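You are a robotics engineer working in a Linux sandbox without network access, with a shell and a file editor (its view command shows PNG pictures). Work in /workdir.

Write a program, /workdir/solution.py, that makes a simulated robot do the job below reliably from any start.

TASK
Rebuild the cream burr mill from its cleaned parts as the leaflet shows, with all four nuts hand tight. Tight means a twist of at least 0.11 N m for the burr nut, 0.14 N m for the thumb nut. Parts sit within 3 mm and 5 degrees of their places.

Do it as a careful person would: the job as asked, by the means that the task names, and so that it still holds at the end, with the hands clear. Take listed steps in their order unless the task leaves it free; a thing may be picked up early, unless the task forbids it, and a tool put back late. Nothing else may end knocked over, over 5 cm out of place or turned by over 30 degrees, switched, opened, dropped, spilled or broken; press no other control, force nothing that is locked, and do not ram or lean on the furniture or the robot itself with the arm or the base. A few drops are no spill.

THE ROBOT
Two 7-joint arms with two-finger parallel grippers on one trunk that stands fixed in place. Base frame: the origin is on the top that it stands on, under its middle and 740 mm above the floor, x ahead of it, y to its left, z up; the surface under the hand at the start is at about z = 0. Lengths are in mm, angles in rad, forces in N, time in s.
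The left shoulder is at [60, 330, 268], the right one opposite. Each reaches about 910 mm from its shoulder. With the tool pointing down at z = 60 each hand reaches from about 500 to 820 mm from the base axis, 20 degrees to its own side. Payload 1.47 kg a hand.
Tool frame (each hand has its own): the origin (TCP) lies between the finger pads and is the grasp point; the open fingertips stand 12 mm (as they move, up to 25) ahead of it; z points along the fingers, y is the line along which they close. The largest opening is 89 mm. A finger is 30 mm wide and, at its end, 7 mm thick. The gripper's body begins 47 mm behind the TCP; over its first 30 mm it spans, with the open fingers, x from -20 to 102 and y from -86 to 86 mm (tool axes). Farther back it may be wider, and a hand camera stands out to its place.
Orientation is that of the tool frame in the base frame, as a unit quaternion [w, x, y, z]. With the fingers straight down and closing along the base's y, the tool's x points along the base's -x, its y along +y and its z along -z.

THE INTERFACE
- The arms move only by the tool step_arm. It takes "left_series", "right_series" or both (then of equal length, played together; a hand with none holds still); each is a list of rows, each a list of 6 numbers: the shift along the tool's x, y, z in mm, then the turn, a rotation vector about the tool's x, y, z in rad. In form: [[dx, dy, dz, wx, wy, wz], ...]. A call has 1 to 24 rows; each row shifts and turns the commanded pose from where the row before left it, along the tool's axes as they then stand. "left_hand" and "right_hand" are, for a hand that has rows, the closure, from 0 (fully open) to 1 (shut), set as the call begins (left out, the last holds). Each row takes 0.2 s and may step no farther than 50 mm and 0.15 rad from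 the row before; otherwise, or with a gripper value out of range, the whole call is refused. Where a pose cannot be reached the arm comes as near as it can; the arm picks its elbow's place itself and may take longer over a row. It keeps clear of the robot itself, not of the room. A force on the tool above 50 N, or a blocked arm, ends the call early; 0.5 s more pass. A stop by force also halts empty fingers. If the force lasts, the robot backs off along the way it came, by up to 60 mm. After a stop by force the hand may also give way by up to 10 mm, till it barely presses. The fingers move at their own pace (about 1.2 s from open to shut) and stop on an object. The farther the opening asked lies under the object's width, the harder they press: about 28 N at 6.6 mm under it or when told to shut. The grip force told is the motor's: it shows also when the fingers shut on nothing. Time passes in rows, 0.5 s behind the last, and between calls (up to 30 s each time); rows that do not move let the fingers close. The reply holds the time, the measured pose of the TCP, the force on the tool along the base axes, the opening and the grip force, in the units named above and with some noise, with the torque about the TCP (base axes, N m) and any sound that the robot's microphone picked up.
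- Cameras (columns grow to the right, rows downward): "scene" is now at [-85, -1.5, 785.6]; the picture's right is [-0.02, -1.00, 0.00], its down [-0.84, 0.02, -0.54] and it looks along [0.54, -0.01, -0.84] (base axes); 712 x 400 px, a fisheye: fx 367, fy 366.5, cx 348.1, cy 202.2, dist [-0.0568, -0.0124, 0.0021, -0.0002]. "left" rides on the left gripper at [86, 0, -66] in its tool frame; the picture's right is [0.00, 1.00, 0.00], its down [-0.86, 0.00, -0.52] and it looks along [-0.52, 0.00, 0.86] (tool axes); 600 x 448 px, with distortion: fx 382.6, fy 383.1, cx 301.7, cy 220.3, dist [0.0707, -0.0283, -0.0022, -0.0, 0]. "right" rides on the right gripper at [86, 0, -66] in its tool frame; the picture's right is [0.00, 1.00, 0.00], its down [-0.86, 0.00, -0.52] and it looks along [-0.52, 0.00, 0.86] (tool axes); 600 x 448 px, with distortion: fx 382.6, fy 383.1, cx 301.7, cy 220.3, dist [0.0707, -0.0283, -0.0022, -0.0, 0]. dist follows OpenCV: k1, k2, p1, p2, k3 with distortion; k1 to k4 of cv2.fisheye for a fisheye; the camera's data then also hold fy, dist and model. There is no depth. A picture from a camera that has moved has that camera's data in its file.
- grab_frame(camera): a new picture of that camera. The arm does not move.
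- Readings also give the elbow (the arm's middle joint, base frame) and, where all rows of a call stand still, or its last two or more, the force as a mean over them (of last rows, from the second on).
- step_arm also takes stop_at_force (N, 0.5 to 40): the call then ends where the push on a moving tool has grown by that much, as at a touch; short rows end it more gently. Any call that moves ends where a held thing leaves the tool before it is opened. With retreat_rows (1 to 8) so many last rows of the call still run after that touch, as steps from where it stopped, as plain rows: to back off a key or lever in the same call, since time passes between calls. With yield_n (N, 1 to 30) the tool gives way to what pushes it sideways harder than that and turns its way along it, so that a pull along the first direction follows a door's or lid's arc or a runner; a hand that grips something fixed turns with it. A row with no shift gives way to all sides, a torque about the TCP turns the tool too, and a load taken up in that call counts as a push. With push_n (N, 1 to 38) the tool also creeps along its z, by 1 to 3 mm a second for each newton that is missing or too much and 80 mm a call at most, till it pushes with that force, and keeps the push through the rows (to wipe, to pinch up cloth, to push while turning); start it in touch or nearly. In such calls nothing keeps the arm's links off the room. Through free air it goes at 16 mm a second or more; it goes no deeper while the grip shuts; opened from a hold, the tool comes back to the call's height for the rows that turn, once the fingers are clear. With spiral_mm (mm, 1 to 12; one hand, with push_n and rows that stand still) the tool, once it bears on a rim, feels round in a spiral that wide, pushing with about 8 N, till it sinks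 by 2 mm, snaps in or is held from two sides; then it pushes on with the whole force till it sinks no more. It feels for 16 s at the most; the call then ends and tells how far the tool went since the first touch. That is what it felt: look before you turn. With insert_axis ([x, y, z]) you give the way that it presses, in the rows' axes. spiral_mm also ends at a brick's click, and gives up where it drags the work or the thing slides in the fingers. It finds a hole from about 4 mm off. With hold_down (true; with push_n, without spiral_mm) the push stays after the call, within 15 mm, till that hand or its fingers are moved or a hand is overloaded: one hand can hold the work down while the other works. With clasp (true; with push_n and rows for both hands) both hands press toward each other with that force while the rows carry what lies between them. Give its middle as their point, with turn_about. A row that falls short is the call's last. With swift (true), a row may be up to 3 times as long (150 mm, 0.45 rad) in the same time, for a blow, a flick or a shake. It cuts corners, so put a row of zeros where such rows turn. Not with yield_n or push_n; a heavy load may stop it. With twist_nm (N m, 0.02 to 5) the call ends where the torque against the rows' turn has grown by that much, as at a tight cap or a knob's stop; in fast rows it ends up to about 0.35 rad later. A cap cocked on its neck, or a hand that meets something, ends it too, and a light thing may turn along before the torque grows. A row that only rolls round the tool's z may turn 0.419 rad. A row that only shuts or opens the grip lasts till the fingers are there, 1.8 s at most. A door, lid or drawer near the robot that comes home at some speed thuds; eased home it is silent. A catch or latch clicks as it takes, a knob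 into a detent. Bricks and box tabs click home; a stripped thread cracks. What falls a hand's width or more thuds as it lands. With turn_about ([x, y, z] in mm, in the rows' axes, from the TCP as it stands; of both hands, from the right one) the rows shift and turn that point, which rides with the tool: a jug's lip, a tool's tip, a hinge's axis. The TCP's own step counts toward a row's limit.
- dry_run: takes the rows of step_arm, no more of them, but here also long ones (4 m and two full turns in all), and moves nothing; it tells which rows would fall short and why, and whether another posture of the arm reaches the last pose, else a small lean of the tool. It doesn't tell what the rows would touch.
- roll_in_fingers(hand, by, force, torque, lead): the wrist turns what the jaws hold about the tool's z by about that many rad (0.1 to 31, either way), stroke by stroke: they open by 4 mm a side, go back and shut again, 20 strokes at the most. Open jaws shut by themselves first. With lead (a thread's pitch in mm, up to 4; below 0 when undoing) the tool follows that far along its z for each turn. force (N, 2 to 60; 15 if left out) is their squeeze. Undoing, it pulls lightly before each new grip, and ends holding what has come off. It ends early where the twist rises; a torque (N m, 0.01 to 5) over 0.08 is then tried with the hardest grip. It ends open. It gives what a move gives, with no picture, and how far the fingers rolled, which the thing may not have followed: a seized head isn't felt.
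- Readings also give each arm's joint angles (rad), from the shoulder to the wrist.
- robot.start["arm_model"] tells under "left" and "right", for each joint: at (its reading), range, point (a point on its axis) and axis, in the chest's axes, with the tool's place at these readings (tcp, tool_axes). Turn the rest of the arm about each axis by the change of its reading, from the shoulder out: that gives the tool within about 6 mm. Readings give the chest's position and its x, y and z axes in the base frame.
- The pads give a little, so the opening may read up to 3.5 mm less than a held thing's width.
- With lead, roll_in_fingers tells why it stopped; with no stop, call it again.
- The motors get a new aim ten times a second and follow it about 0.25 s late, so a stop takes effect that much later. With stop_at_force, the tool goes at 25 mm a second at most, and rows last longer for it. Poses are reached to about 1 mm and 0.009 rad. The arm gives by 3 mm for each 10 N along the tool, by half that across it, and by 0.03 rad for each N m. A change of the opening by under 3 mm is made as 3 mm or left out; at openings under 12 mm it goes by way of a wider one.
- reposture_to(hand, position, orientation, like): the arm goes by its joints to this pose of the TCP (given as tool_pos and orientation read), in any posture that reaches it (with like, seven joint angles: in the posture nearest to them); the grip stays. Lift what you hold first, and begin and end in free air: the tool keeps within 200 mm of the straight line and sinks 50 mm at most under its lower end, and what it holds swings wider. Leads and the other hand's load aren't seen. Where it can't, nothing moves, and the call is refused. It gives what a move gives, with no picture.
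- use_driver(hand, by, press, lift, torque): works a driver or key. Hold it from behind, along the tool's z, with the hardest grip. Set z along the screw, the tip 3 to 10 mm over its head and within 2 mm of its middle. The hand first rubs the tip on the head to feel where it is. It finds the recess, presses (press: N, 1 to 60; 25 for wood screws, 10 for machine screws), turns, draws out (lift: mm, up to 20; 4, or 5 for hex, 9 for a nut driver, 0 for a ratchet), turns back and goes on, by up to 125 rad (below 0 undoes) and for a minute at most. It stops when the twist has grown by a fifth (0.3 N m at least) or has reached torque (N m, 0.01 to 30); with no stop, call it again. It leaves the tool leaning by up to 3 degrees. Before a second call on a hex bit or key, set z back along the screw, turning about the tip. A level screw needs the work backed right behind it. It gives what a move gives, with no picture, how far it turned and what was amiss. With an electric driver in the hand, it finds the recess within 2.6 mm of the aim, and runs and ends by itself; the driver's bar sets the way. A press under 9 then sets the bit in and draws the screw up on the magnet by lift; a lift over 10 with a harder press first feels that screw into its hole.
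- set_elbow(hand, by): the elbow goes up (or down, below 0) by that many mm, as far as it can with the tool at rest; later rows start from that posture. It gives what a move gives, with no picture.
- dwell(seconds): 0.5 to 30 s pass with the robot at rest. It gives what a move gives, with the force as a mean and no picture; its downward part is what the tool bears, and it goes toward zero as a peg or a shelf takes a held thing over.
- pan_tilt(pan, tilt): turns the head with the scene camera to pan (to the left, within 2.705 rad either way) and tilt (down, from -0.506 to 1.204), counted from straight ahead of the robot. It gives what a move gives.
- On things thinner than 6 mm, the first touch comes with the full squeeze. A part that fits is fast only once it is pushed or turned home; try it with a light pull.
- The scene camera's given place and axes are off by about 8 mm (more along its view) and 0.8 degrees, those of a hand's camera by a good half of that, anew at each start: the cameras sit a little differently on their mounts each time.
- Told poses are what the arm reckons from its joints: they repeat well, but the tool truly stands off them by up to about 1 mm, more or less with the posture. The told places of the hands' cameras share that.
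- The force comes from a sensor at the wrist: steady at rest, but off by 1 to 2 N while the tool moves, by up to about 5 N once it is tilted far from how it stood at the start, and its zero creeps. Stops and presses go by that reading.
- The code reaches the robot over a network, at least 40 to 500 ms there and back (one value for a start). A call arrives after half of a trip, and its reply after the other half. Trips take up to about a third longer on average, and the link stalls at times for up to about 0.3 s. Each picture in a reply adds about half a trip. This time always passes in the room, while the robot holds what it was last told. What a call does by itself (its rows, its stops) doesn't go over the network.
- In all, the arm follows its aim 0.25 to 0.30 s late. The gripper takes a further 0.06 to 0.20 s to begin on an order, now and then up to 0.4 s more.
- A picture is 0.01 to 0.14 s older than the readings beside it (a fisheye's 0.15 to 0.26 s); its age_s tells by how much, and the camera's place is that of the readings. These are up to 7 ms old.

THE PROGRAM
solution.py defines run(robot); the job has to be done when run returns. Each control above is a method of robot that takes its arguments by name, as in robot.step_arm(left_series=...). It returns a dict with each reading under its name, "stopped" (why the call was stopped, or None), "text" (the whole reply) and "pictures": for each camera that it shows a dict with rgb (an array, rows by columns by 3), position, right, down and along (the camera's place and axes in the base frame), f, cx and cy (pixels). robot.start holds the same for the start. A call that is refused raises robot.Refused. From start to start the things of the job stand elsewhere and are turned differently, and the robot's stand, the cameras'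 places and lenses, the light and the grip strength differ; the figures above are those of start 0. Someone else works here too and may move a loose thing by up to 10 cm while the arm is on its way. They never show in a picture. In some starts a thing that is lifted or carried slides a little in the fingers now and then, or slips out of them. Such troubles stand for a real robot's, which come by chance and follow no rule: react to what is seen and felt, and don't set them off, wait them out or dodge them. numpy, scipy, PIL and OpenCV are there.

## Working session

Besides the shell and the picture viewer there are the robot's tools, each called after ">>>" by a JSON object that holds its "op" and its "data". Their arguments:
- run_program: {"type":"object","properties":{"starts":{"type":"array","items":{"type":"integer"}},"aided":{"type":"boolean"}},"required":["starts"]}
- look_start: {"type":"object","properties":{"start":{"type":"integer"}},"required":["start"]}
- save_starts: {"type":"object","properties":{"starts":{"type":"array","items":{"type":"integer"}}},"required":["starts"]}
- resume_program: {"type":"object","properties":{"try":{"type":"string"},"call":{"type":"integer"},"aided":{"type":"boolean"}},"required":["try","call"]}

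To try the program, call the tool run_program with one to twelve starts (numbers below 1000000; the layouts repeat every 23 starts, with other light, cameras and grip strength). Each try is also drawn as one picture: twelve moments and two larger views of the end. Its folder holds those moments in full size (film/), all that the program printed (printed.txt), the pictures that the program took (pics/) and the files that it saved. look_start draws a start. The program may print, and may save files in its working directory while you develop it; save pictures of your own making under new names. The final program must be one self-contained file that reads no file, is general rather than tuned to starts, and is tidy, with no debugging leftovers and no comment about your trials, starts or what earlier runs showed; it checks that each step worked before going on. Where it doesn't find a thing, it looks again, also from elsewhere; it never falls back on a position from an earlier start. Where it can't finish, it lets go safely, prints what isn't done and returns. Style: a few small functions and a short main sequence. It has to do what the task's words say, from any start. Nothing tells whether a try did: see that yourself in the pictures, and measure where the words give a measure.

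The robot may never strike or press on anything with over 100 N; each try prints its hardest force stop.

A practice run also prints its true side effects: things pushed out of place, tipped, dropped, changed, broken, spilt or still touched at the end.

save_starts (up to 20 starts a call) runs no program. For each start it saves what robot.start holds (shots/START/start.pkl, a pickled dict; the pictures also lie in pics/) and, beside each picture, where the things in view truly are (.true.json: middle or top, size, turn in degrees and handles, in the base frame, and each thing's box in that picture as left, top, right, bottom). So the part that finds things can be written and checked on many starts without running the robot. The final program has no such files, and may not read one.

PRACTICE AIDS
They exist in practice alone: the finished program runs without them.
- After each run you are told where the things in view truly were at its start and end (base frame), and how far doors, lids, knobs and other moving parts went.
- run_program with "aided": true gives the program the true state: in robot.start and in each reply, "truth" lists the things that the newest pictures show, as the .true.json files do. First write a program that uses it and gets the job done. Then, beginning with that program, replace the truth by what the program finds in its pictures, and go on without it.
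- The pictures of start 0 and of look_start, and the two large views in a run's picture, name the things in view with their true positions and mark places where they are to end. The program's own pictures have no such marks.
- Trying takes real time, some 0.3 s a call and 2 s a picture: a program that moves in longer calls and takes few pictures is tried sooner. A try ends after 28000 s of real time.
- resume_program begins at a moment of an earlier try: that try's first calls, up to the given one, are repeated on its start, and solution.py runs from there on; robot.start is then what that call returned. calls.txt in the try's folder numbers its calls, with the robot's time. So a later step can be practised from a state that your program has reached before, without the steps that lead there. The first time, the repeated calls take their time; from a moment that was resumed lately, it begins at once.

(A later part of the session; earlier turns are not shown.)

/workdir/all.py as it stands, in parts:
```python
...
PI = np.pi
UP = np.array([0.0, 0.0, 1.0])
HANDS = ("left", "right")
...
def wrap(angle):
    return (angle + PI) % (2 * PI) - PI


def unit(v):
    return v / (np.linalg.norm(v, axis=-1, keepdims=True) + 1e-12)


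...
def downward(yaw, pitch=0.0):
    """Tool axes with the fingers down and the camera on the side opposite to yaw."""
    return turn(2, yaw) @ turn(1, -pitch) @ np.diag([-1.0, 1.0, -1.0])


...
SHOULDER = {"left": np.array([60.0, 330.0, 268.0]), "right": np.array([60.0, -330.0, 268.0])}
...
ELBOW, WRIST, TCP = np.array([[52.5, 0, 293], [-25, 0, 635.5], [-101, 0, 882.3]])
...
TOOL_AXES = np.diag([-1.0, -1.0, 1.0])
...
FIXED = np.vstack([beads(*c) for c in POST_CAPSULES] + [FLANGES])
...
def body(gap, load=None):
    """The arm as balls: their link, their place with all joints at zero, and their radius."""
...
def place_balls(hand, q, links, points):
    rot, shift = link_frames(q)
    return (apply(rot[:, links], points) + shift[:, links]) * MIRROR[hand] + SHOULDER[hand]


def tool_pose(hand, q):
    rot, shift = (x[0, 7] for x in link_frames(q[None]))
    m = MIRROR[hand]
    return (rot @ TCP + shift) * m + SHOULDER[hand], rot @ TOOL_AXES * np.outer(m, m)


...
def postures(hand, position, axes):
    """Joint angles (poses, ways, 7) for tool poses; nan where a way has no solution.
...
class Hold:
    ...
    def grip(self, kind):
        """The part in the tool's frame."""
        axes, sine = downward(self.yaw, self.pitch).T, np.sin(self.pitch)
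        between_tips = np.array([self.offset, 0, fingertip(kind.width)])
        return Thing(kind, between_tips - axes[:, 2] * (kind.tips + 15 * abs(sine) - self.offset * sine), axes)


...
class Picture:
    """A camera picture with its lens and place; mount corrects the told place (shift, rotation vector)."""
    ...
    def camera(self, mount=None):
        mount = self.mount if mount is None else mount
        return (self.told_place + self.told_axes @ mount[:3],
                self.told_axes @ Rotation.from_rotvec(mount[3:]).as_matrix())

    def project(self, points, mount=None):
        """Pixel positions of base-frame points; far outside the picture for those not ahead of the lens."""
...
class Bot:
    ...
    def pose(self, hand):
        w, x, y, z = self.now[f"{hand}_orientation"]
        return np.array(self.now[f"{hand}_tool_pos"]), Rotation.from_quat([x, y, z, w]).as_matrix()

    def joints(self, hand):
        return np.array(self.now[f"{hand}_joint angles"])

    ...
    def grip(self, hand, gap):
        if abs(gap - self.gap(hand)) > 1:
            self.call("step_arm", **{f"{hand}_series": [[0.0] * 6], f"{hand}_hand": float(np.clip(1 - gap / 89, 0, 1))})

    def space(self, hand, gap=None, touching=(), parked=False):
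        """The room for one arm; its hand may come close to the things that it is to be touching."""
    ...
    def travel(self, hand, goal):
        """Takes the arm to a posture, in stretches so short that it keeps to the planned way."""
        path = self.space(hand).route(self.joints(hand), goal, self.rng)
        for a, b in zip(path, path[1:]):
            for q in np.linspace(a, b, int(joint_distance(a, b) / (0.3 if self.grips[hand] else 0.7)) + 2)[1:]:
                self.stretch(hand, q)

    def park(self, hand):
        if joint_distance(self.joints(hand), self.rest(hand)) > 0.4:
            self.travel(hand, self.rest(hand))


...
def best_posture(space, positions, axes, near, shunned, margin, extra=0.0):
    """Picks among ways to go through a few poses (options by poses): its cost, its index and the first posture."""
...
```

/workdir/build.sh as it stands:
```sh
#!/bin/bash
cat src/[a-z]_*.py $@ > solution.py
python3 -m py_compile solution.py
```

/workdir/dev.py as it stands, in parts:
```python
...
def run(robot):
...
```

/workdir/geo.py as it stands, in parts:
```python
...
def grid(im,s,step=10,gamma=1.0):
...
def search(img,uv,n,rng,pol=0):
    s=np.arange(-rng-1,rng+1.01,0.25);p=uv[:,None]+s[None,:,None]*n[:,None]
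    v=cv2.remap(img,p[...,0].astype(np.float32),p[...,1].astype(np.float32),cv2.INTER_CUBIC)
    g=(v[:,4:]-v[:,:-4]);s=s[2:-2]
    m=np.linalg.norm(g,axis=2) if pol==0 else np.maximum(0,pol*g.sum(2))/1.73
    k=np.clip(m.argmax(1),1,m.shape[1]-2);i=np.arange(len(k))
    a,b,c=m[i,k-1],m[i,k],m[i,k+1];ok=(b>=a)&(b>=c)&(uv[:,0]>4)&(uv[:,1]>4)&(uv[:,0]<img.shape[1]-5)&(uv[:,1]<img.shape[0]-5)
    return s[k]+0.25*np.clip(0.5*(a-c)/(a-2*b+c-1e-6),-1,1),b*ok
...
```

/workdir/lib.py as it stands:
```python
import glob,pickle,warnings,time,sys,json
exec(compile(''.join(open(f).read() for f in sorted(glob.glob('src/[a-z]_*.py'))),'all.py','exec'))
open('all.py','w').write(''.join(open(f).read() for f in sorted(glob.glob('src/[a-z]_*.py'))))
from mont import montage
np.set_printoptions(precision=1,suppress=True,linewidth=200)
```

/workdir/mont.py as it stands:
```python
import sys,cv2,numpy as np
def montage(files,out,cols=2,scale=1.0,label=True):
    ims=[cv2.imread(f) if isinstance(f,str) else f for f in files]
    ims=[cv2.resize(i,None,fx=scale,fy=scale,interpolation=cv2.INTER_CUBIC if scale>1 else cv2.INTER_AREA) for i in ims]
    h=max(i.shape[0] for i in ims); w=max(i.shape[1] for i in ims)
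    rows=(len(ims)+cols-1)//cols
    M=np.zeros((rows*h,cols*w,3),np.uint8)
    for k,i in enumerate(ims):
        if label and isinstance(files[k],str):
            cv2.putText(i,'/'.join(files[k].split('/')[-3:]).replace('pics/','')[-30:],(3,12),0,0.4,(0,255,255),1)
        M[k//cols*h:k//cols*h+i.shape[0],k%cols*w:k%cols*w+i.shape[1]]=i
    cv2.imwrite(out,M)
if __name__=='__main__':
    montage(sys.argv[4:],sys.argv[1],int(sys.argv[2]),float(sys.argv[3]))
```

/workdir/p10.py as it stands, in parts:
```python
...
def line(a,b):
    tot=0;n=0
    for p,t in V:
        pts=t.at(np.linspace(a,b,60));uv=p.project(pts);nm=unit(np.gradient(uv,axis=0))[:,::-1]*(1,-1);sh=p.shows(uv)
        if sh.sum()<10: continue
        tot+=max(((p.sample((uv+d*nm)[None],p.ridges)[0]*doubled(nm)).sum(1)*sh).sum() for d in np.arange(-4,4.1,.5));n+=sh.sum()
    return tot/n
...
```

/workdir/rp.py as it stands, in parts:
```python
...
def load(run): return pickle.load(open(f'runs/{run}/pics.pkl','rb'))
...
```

```bash
cd /workdir && cut -c1-170 runs/026_start2/ev.txt | grep -v "row 1 (" | head -40; grep -E "reposture|series" runs/026_start2/log.txt | sed -n '1,8p' | cut -c1-200
```

```text
536 STEP 6 spacer t=999 real=907
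536  take left pitch 0.0 cost 2.7 [ 171.6 -382.8]
541 REFUSED reposture_to was refused: it found no way there; nothing moved
542 ! step_arm left hand out of reach, approached as far as the arm can: row 21 (row 21: the arm would meet the other arm; short by 6.0 mm and 0.017 rad)
543   spot 3.9 e(0.5,0.8,0.0) 0.61/1.00 c0.39
545   x take the hand does not get there
545   x carry_out the hand does not get there
547 REFUSED reposture_to was refused: it found no way there; nothing moved
590 survey 12 pics, missing []
590 STEP 6 spacer t=1090 real=959
590  take left pitch 0.0 cost 2.8 [ 171.3 -382.9]
598   spot 4.8 e(-0.1,-0.3,0.0) 0.62/1.00 c0.52
601   x take the hand does not get there
601   x carry_out the hand does not get there
605 STEP 6 spacer t=1121 real=973
605  take left pitch 0.0 cost 2.7 [ 172.  -383.1]
610   spot 5.8 e(-1.6,1.4,0.0) 0.69/1.00 c0.41
613   x take the hand does not get there
613   x carry_out the hand does not get there
618 STEP 6 spacer t=1141 real=983
618  take left pitch 0.3 cost 1.4 [ 171.1 -382.3]
622   spot 5.0 e(-1.4,1.5,0.0) 0.73/1.00 c0.34
624   spot 1.4 e(-2.3,0.4,0.0) 0.69/1.00 c0.18
627   x take the hand does not get there
627   x carry_out the hand does not get there
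631 STEP 6 spacer t=1164 real=995
631  take left pitch -0.3 cost 1.4 [ 171.5 -382.5]
635   spot 5.2 e(-0.3,-0.0,0.0) 0.58/1.00 c0.86
637   spot 0.1 e(-0.2,0.0,0.0) 0.54/1.00 c0.56
638 ! step_arm left hand out of reach, approached as far as the arm can: row 2 (row 2: the arm would meet the robot's body; short by 10.0 mm and 0.0 rad)
640   x take the hand does not get there
640   x carry_out the hand does not get there
644 STEP 6 spacer t=1186 real=1006
644  take left pitch -0.3 cost 1.6 [ 171.9 -382.5]
648   spot 4.7 e(0.5,0.3,0.0) 0.59/1.00 c0.65
649 ! step_arm left hand out of reach, approached as far as the arm can: row 5 (row 5: the arm would meet the robot's body; short by 7.0 mm and 0.0 rad)
651   x take the hand does not get there
651   x carry_out the hand does not get there
655 END real=1016 cpu=13
537 1000.5 step_arm {'left_series': (1, [0.0, 0.0, 0.0, 0.0, 0.0, 0.0]), 'left_hand': 0.651685393258427} [ 194.2   89.3 1023.9] F [ 0.1 -0.4 -0.5] Tz 0.01 gap 31.3 0.1 q [1.04, -0.45, 0.0, 1.11, 0.02,
538 1002.1 reposture_to {'hand': 'right'} [ 582.2 -214.6  634.4] F [-1.   0.1  0.1] Tz -0.04 gap 21.1 0.2 q [0.21, -0.26, 0.01, 1.61, -0.0, 0.85, 0.24] 
539 1003.8 reposture_to {'hand': 'right'} [  72.9 -105.2 1024.4] F [-1.2 -0.2 -0.1] Tz -0.02 gap 21.1 0.2 q [0.24, -0.45, -0.0, 1.09, -0.02, 0.61, 0.01] 
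540 1005.5 reposture_to {'hand': 'left'} [ 274.1 -218.6  794.6] F [ 0.6 -0.3  1. ] Tz -0.06 gap 31.3 0.0 q [1.04, 0.09, 0.18, 0.94, -0.06, 0.86, 0.05] 
541 1007.9 reposture_to {'hand': 'left'} [ 253.5 -388.   456.4] F [-0.3  0.1  0.1] Tz 0.02 gap 31.3 0.0 q [1.25, 0.61, 0.13, 0.79, -0.11, 1.1, 0.1] 
542 1014.2 step_arm {'left_series': (21, [-151.01, 70.75, 331.53, 0.01, -0.63, 0.05])} [ 170.6 -378.3  103.9] F [-0.1  0.  -0.2] Tz 0.01 gap 31.3 0.1 q [1.37, 1.14, 0.13, 0.64, -0.13, 1.36, 0.15] left
544 1015.8 step_arm {'left_series': (6, [0.39, 3.97, 52.95, -0.01, -0.01, 0.0]), 'stop_at_force': 6} [ 170.9 -378.1  102.8] F [ 0.2 -0.3  0.1] Tz 0.01 gap 31.3 0.0 q [1.37, 1.14, 0.13, 0.64, -0.13, 1.
545 1016.8 step_arm {'left_series': (6, [0.51, 4.31, 51.84, -0.01, -0.01, 0.0]), 'stop_at_force': 6} [ 171.  -378.1  102.9] F [ 0.4 -0.1  0.1] Tz 0.01 gap 31.3 0.1 q [1.37, 1.14, 0.13, 0.64, -0.13, 1.
```

```bash
cd /workdir && cat > z2.py <<'EOF'
from rp import *
import re,ast
np.set_printoptions(precision=0)
qr=np.array([0.24, -0.45, -0.0, 1.09, -0.02, 0.61, 0.01])
last=None
for l in open('runs/026_start2/log.txt'):
    if 'reposture_to' in l and "'right'" in l: qr=np.array(ast.literal_eval(re.search(r' q (\[.*?\])',l).group(1)))
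    if 'out of reach' in l:
        q=np.array(ast.literal_eval(re.search(r' q (\[.*?\])',l).group(1)))
        if last is not None and np.abs(q-last).max()<.03: continue
        last=q
        p,ax=tool_pose('left',q);la,pts,r=body(31);A=place_balls('left',q[None],la,pts)[0];B=place_balls('right',qr[None],la,pts)[0]
        d=cdist(A,B)-r[:,None]-r;s=''
        for lk in range(3):
            dd=np.where(la==lk,d,999);i,j=np.unravel_index(dd.argmin(),d.shape);s+=f' | L{lk} {dd.min():.0f} own{la[i]} {(A[i]-p)@ax} z{B[j,2]:.0f}'
        print(l.split()[0],p,qr[0],re.search(r'meet the (\w+)',l).group(1),s)
D=pickle.load(open('runs/023_start3/dry.pkl','rb'))
print(Counter((t[0][:2],t[5]==99) for t in D))
EOF
python3 z2.py | cut -c1-950
```

```text
542 [ 174. -378.  103.] 0.24 other  | L0 26 own7 [   3.   18. -109.] z218 | L1 47 own6 [ -76.   -6. -247.] z268 | L2 59 own6 [ -76.   -6. -247.] z290
599 [ 173. -380.   92.] 0.22 other  | L0 23 own7 [  3.  18. -87.] z178 | L1 43 own6 [ -24.   72. -247.] z268 | L2 57 own6 [ -24.   72. -247.] z290
611 [ 179. -380.   99.] 0.22 other  | L0 32 own7 [  3. -18. -87.] z178 | L1 47 own6 [  21.  -73. -247.] z268 | L2 60 own6 [  21.  -73. -247.] z290
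625 [ 175. -383.   46.] 0.22 robot  | L0 42 own7 [ -0. -35. -47.] z98 | L1 71 own6 [  10.  -75. -247.] z268 | L2 77 own6 [  10.  -75. -247.] z261
638 [ 167. -382.   41.] 0.22 robot  | L0 27 own7 [ 93.  -0. -75.] z138 | L1 66 own6 [ -11.   75. -247.] z268 | L2 72 own6 [ -11.   75. -247.] z261
649 [ 173. -378.   60.] 0.22 robot  | L0 30 own7 [  3.  18. -66.] z138 | L1 64 own6 [ -31.   70. -247.] z268 | L2 64 own6 [ -31.   70. -247.] z261
Counter({(('own', 0), False): 16, (('own', 3.14), False): 15, (('other', 0.79), False): 8, (('post', 3.14), True): 8, (('post', 0), False): 6, (('post', 0.79), True): 6, (('post', 2.36), True): 6, (('post', 1.57), False): 4, (('post', 1.57), True): 4, (('post', -1.57), False): 4, (('post', -1.57), True): 4, (('post', 0), True): 2, (('post', 0.79), False): 2, (('post', 2.36), False): 2, (('own', 3.14), True): 1})
```

```bash
cd /workdir && cat > z1.py <<'EOF'
import re
def resumed(b):
    D=[];h='left';rng=np.random.default_rng(1);b.room.unknown=45
    b.park('right')
    for name,c,azs,N in (('other',SHOULDER['right']*(1,1,0),(-20,100),150),('post',np.zeros(3),(-60,60),60)):
      for yaw0 in (0.,PI):
        p=c+np.array([240,120,330.]);yaws=yaw0+np.array([0,.3,-.3])
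        cost,k,q=best_posture(b.space(h),np.tile(p,(3,1,1)),downward(yaws)[:,None],b.joints(h),[],15)
        b.travel(h,q)
        for gap in (30,75):
            b.grip(h,gap)
            for i in range(N):
                az=np.radians(rng.uniform(*azs));d=np.array([np.cos(az),np.sin(az),0]);z=rng.choice([rng.uniform(20,70),rng.uniform(20,280)])
                yaw=yaws[k]+rng.uniform(-PI/2,PI/2);pitch=rng.choice([0,0,rng.uniform(-.7,.55)]);ax=downward(yaw,pitch)
                p0,p1=c+d*250+UP*z,c+d*66+UP*z;here,now=b.pose(h)
                rows=[np.r_[(p0-here)@now,Rotation.from_matrix(now.T@ax).as_rotvec()].tolist()]+[np.r_[(p1-p0)@ax/23,0,0,0].tolist()]*23
                t=b.robot.dry_run(left_series=rows)['text']
                D.append((name,gap,p0,p1,ax,yaw,pitch,t[:400],b.joints(h),b.joints('right')))
    pickle.dump(D,open('dry.pkl','wb'));print(len(D))
EOF
python3 - <<'EOF'
import pickle,subprocess
S=pickle.load(open('runs/024_start2/states.pkl','rb'));open('/tmp/data.py','w').write(f'RESUME={S[55]!r}\n')
subprocess.run(['./build.sh','dev.py','/tmp/data.py','z1.py'])
EOF
```

```text
(no output)
```

>>> {"op": "resume_program", "data": {"try": "024_start2", "call": 55, "aided": true}}

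```text
start 2: the program ran to its end; ended at 402 s after 858 calls; force stops 0; side effects: none; picture: runs/027_start2/film.png
truly, at the start (base frame, mm): burr mill middle [416.0, -218.0, 86.0], turned -106.0 degrees; dosing cup middle [135.0, -108.0, 26.0], turned -9.0 degrees; chute middle [544.0, -63.0, 17.0], turned 77.0 degrees; sweeper wheel middle [317.0, -91.0, 7.0], turned -90.0 degrees; cone burr middle [184.0, -222.0, 10.0], turned 46.0 degrees; burr carrier middle [354.0, -415.0, 8.0], turned 48.0 degrees; spacer middle [448.0, -506.0, 8.0], turned 155.0 degrees; bean tube middle [422.0, 234.0, 35.0], turned -76.0 degrees; bean tube stopper middle [328.0, 176.0, 15.0], turned 106.0 degrees; burr nut middle [177.0, 42.0, 9.0], turned 14.0 degrees; thumb nut middle [374.0, -593.0, 13.0], turned 116.0 degrees; thumb nut middle [363.0, -646.0, 13.0], turned 77.0 degrees; leaflet middle [583.0, -607.0, 133.0], turned -93.0 degrees
truly, at the end (base frame, mm): burr mill middle [416.0, -218.0, 86.0], turned -106.0 degrees; dosing cup middle [135.0, -108.0, 26.0], turned -9.0 degrees; chute middle [544.0, -63.0, 17.0], turned 77.0 degrees; sweeper wheel middle [317.0, -91.0, 7.0], turned -90.0 degrees; bean tube middle [422.0, 234.0, 35.0], turned -76.0 degrees; bean tube stopper middle [328.0, 176.0, 15.0], turned 106.0 degrees; burr nut middle [177.0, 42.0, 9.0], turned 14.0 degrees
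840
```

```bash
cd /workdir && cat > z2.py <<'EOF'
from lib import *
import re
D=pickle.load(open('runs/027_start2/dry.pkl','rb'));R=[]
for name,gap,p0,p1,ax,yaw,pitch,t,ql,qr in D:
    m=re.search(r'\(row (\d+): ([^;)]*)(?:; short by ([\d.]+) mm)?',t)
    if not m: R.append((name,'ok',gap,p1,ax,yaw,pitch,qr,99));continue
    k=int(m.group(1));p=p0+(p1-p0)*(k-1)/23-unit(p1-p0)*float(m.group(3) or 0)
    R.append((name,m.group(2),gap,p,ax,yaw,pitch,qr,k))
print(Counter((r[0],r[1],r[-1]==1) for r in R));print(D[0][7]);print(D[5][7])
import matplotlib;matplotlib.use('Agg');import matplotlib.pyplot as plt
fig,A=plt.subplots(2,3,figsize=(15,9))
for row,name in enumerate(('other','post')):
    c=SHOULDER['right']*(1,1,0)*(name=='other')
    for r in R:
        if r[0]!=name or r[-1]==1 or 'meet' not in r[1]: continue
        d=r[3]-c;rel=np.degrees(wrap(r[5]-np.arctan2(d[1],d[0])));col=('r' if 'other' in r[1] else 'b' if 'body' in r[1] else 'g');mk='o' if r[2]==30 else 'x'
        if r[6]==0:
            A[row,0].plot(d[2],np.hypot(*d[:2]),col+mk,ms=4)
            A[row,1 if d[2]<75 else 2].plot(rel,np.hypot(*d[:2]),col+mk,ms=4)
    for a in A[row]: a.grid()
plt.tight_layout();plt.savefig('v/a.png',dpi=80);pickle.dump(R,open('selfc.pkl','wb'))
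EOF
python3 z2.py | cut -c1-1200
```

```text
Counter({('other', 'the arm would meet the other arm', False): 281, ('other', "the arm would meet the robot's body", False): 201, ('post', "the arm would meet the robot's body", False): 145, ('other', 'the arm is stretched', True): 84, ('post', 'ok', False): 80, ('other', "the arm would meet the robot's body", True): 18, ('other', 'the arm would meet the other arm', True): 13, ('post', 'joint 2, 4 at its end (1 is at the shoulder', True): 6, ('post', "the arm would meet the robot's body", True): 4, ('post', 'the arm would meet the other arm', True): 3, ('other', 'the arm is stretched', False): 2, ('other', 'joint 7 at its end (1 is at the shoulder', True): 1, ('post', 'joint 5 at its end (1 is at the shoulder', False): 1, ('post', 'joint 4 at its end (1 is at the shoulder', True): 1})
left hand would fall short: row 18, 19, 20, 21, 22, 23, 24 (row 18: the arm would meet the robot's body; short by 5.0 mm and 0.0 rad; no clear posture reaches the last pose from here)
left hand would fall short: row 4, 5, 6, 7, 8, 9, 10, 11, 12, 13, 14, 15, 16, 17, 18, 19, 20, 21, 22, 23, 24 (row 4: the arm would meet the other arm; short by 5.0 mm and 0.0 rad; no clear posture reaches the last pose from here)Traceback (most recent call last):
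  File "/workdir/z2.py", line 10, in <module>
    import matplotlib;matplotlib.use('Agg');import matplotlib.pyplot as plt
    ^^^^^^^^^^^^^^^^^
ModuleNotFoundError: No module named 'matplotlib'
```

```bash
cd /workdir && cat > plot.py <<'EOF'
import cv2,numpy as np
COL={'r':(0,0,230),'b':(230,0,0),'g':(0,160,0),'k':(0,0,0),'o':(0,150,255),'m':(200,0,200)}
def scatter(pts,title='',w=480,h=340,xl=None,yl=None):
    im=np.full((h,w,3),255,np.uint8)
    if not pts: return im
    x,y=np.array([p[:2] for p in pts],float).T;xl=xl or (x.min(),x.max()+1e-9);yl=yl or (y.min(),y.max()+1e-9)
    X=lambda v:int(35+(v-xl[0])/(xl[1]-xl[0])*(w-45));Y=lambda v:int(h-20-(v-yl[0])/(yl[1]-yl[0])*(h-40))
    def ticks(l):
        s=(l[1]-l[0])/7;m=10**np.floor(np.log10(s));s=m*min(k for k in (1,2,5,10) if k*m>=s);return np.arange(np.ceil(l[0]/s)*s,l[1],s)
    for t in ticks(xl): cv2.line(im,(X(t),15),(X(t),h-18),(215,)*3);cv2.putText(im,f'{t:g}',(X(t)-10,h-5),0,.35,(0,0,0))
    for t in ticks(yl): cv2.line(im,(30,Y(t)),(w,Y(t)),(215,)*3);cv2.putText(im,f'{t:g}',(1,Y(t)+3),0,.35,(0,0,0))
    for p in pts: cv2.circle(im,(X(p[0]),Y(p[1])),3,COL[p[2][0]],-1 if len(p[2])==1 else 1)
    cv2.putText(im,title,(35,11),0,.42,(0,0,0));return im
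EOF
python3 - <<'EOF'
s=open('z2.py').read();s=s[:s.index('print(Counter')]+'''
from plot import scatter
ims=[]
for row,name in enumerate(('other','post')):
    c=SHOULDER['right']*(1,1,0)*(name=='other');A=[[],[],[]]
    for r in R:
        if r[0]!=name or r[-1]==1 or 'meet' not in r[1]: continue
        d=r[3]-c;rel=np.degrees(wrap(r[5]-np.arctan2(d[1],d[0])));col=('r' if 'other' in r[1] else 'b' if 'body' in r[1] else 'g')+'o'*(r[2]!=30)
        if r[6]==0:
            A[0].append((d[2],np.hypot(*d[:2]),col));A[1 if d[2]<60 else 2].append((rel,np.hypot(*d[:2]),col))
    ims+=[scatter(a,name+t) for a,t in zip(A,(' dist vs z',' low: dist vs rel yaw',' high'))]
montage(ims,'v/a.png',3);pickle.dump(R,open('selfc.pkl','wb'))
'''
open('z2.py','w').write(s)
EOF
python3 z2.py
```

```text
(no output)
```

View /workdir/v/a.png

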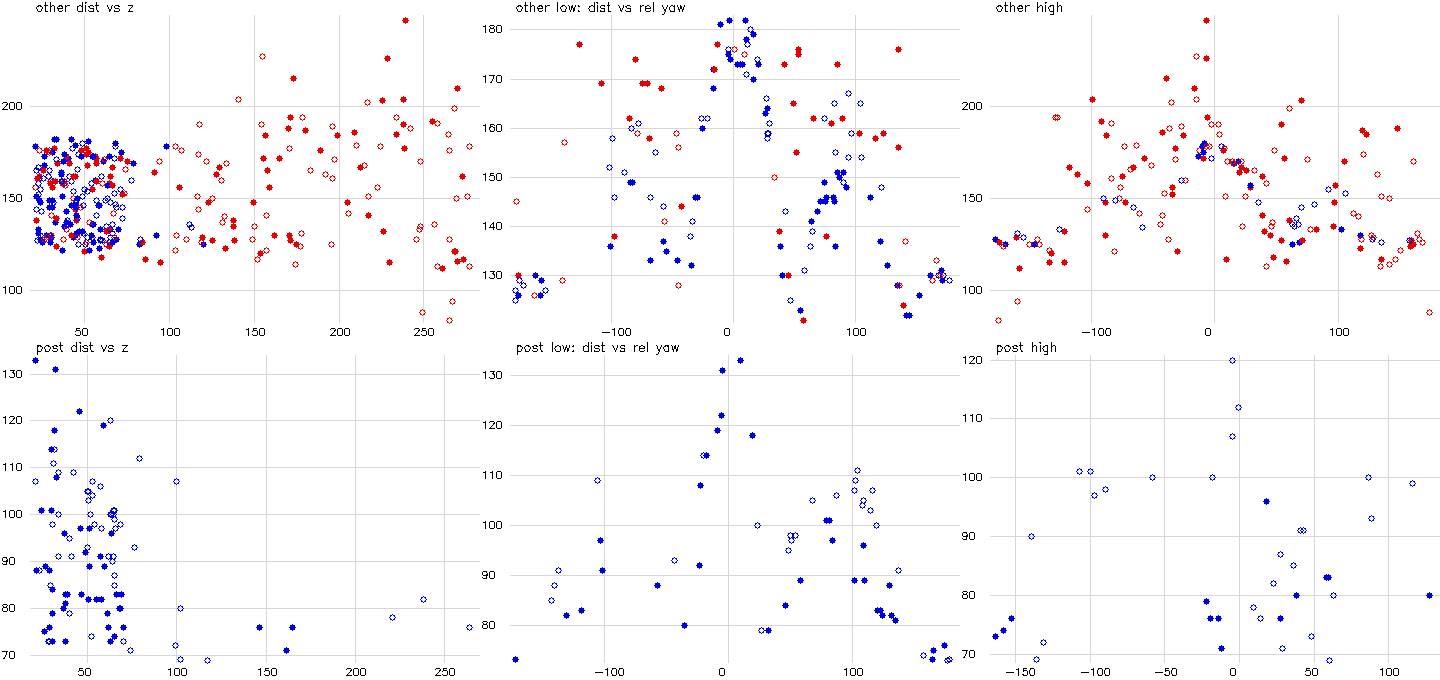

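```bash
cd /workdir && cat > z3.py <<'EOF'
from lib import *
from plot import scatter
R=pickle.load(open('selfc.pkl','rb'));S=[]
def groups(gap):
    l,pts,r=body(gap);t=(pts-TCP)@TOOL_AXES
    g=np.where(l<7,np.clip(l,3,6)-3,np.where(t[:,0]>40,4,np.where(t[:,0]<-30,5,np.where(r==36,6,np.where(r==20,7,8)))))
    return l,pts,r,g,t
ON=['L3','L4','L5','L6','cam','box','body','link','fing'];TN=['low0','mid0','top0','L1','L2','flange','post','rod']
for name,why,gap,p,ax,yaw,pitch,qr,k in R:
    if k==1 or k!=99 and 'meet' not in why: continue
    Q=postures('left',p[None],ax[None])[0];Q=Q[(np.abs(Q[:,2])<1.2)&(np.abs(Q[:,4])<1.2)&(Q[:,5]>-.3)&(Q[:,1]>-1)]
    if not len(Q): continue
    q=Q[np.abs(Q[:,[2,4]]).sum(1).argmin()];l,pts,r,g,t=groups(gap);A=place_balls('left',q[None],l,pts)[0];m=l>=3
    l2,p2,r2=body(89);B=place_balls('right',qr[None],l2,p2)[0];k2=l2<=2
    B=np.vstack([np.c_[B,r2][k2],FIXED]);tg=np.r_[np.where(l2[k2]==0,np.digitize(B[:k2.sum(),2],(70,200)),l2[k2]+2),np.where(FIXED[:,3]==16,5,np.where(FIXED[:,3]==22,7,6))]
    d=cdist(A[m],B[:,:3])-r[m,None]-B[:,3]
    M=np.array([[d[g[m]==i][:,tg==j].min() for j in range(8)] for i in range(9)])
    S.append((name,why,gap,M,k==99,p,yaw,pitch))
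M=np.array([s[3] for s in S]);ok=np.array([s[4] for s in S]);oth=np.array([s[0]=='other' for s in S]);gap=np.array([s[2] for s in S])
print('raw other',np.percentile(M.min((1,2))[oth&~ok],[2,10,50,90,98]),'post',np.percentile(M.min((1,2))[~oth&~ok],[2,10,50,90,98]))
def c(x): 
    e=x[:9]+np.outer(gap<50,np.eye(9)[7])*x[17]
    return (M-e[:,:,None]-x[9:17]).reshape(len(M),-1)
def f(x,T):
    d=c(x);s=-T*np.log(np.exp(-(d-d.min(1,keepdims=True))/T).sum(1))+d.min(1)
    return np.r_[np.where(ok,np.minimum(s,0),s),.05*x]
x=np.zeros(18)
for T in (8,4,1,.3): x=least_squares(f,x,args=(T,),loss='soft_l1',f_scale=3).x
print(dict(zip(ON+TN+['closed'],x.round().tolist())));r=c(x).min(1)
print('res other',np.percentile(r[oth&~ok],[2,10,50,90,98]),'post',np.percentile(r[~oth&~ok],[2,10,50,90,98]))
a=c(x).argmin(1);w=np.array(['other arm' in s[1] for s in S])
for k,n in Counter(a[~ok]).most_common(16): m=(a==k)&~ok;print(ON[k//8],TN[k%8],n,'arm',w[m].sum(),np.percentile(r[m],[10,50,90]))
EOF
python3 z3.py
```

```text
raw other [-0.3  2.5 14.3 29.9 41.3] post [-39.8 -32.5 -20.3  -5.4   1.3]
{'L3': 0.0, 'L4': 0.0, 'L5': 44.0, 'L6': 0.0, 'cam': -2.0, 'box': 0.0, 'body': -3.0, 'link': 3.0, 'fing': 5.0, 'low0': 31.0, 'mid0': 16.0, 'top0': 16.0, 'L1': 12.0, 'L2': 5.0, 'flange': 0.0, 'post': -30.0, 'rod': -9.0, 'closed': 7.0}
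res other [-9.6 -5.6 -0.1  6.5 10. ] post [-10.   -8.3   0.5  13.7  23.5]
link low0 94 arm 12 [-6.8  1.   6.7]
L6 L2 73 arm 73 [-5.2 -1.   5.2]
cam mid0 55 arm 13 [-7.8 -0.3  5.6]
link post 54 arm 0 [-8.7 -1.2  7. ]
link mid0 30 arm 11 [-4.8 -0.8  4. ]
cam rod 29 arm 0 [-5.5 -0.5  7.4]
box mid0 26 arm 4 [-3.2  0.8  5.6]
cam L2 25 arm 25 [-5.3 -0.8  6.6]
cam low0 24 arm 5 [-6.4  0.2  3.7]
link L2 23 arm 23 [-4.7  2.4  9.2]
cam top0 18 arm 18 [-3.3 -1.1  9.3]
link rod 17 arm 0 [-2.4  7.1 22.6]
link top0 16 arm 16 [-6.  -2.5  0.5]
body post 14 arm 0 [-10.8  -0.2  12.4]
link L1 12 arm 12 [-6.  -1.9  3.6]
body L2 11 arm 11 [-3.  -1.3  4.4]
```

```bash
cd /workdir && cat > z4.py <<'EOF'
exec(open('z3.py').read().split("ON=[")[0])
import re,ast
qr=np.array([0.24, -0.45, -0.0, 1.09, -0.02, 0.61, 0.01]);last=None
for l in open('runs/026_start2/log.txt'):
    if 'out of reach' in l:
        q=np.array(ast.literal_eval(re.search(r' q (\[.*?\])',l).group(1)))
        if last is not None and np.abs(q-last).max()<.03: continue
        last=q;la,pts,r,g,t=groups(31);A=place_balls('left',q[None],la,pts)[0];B=place_balls('right',qr[None],la,pts)[0]
        d=cdist(A,B)-r[:,None]-r
        Am=place_balls('left',q[None],la,pts*(1,-1,1))[0];dm=cdist(Am,B)-r[:,None]-r
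        print(l.split()[0],q,'L5',[d[g==2][:,la==k].min().round().item() for k in range(3)],'L5m',[dm[g==2][:,la==k].min().round().item() for k in range(3)],'L6',[d[g==3][:,la==k].min().round().item() for k in range(3)],'link',d[g==7][:,la==0].min().round(),'fing',d[g==8][:,la==0].min().round(),'body',d[g==6][:,la==0].min().round(),'box',d[g==5][:,la==0].min().round())
# nearest samples of the probe set
for name,why,gap,p,ax,yaw,pitch,qr,k in R:
    if name=='other' and k>1 and pitch==0 and np.hypot(*(p[:2]-(172,-380)))<38: print(why[19:29],gap,p,round(np.degrees(wrap(yaw-np.arctan2(p[1]+330,p[0]-60)))),round(np.hypot(p[1]+330,p[0]-60)))
EOF
python3 z4.py
```

```text
542 [ 1.4  1.1  0.1  0.6 -0.1  1.4  0.1] L5 [100.0, 97.0, 90.0] L5m [18.0, 15.0, 11.0] L6 [31.0, 47.0, 59.0] link 27.0 fing 43.0 body 26.0 box 32.0
599 [ 1.4  1.2  0.1  0.5 -0.1  1.4 -1.2] L5 [96.0, 88.0, 83.0] L5m [12.0, 9.0, 8.0] L6 [34.0, 43.0, 58.0] link 27.0 fing 42.0 body 23.0 box 82.0
611 [ 1.4  1.2 -0.   0.5  0.   1.4  1.9] L5 [100.0, 89.0, 83.0] L5m [17.0, 15.0, 9.0] L6 [38.0, 47.0, 62.0] link 33.0 fing 48.0 body 32.0 box 38.0
625 [1.2 1.1 0.2 1.  0.2 1.  1.8] L5 [129.0, 119.0, 113.0] L5m [29.0, 30.0, 38.0] L6 [69.0, 72.0, 78.0] link 42.0 fing 45.0 body 43.0 box 48.0
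638 [ 1.2  1.1  0.2  1.   0.1  1.  -1.4] L5 [124.0, 116.0, 110.0] L5m [23.0, 24.0, 32.0] L6 [62.0, 66.0, 73.0] link 35.0 fing 37.0 body 32.0 box 94.0
649 [ 1.2  1.   0.2  1.2  0.1  0.9 -1.1] L5 [125.0, 123.0, 120.0] L5m [27.0, 21.0, 28.0] L6 [56.0, 64.0, 66.0] link 31.0 fing 41.0 body 30.0 box 88.0
```

```bash
cd /workdir && cat > z5.py <<'EOF'
from lib import *
ims=[]
for s in (0,3):
    st=pickle.load(open(f'shots/{s}/start.pkl','rb'));p=Picture(st['pictures']['scene'],np.zeros(6));im=cv2.resize(p.rgb[...,::-1].copy(),None,fx=1.4,fy=1.4)
    for h in HANDS:
        l,pts,r=body(89);A=place_balls(h,np.array(st[h+'_joint angles'])[None],l,pts)[0]
        for a,rr,k in zip(A,r,l):
            if k in(4,5,6):
                u=p.project(a)*1.4;cv2.circle(im,tuple(int(v) for v in u),int(1.4*367*rr/np.linalg.norm(a-p.camera()[0])),{4:(255,0,0),5:(0,0,255),6:(0,200,0)}[k],1)
    ims.append(im)
montage(ims,'v/a.png',1)
EOF
python3 z5.py
```

```text
(no output)
```

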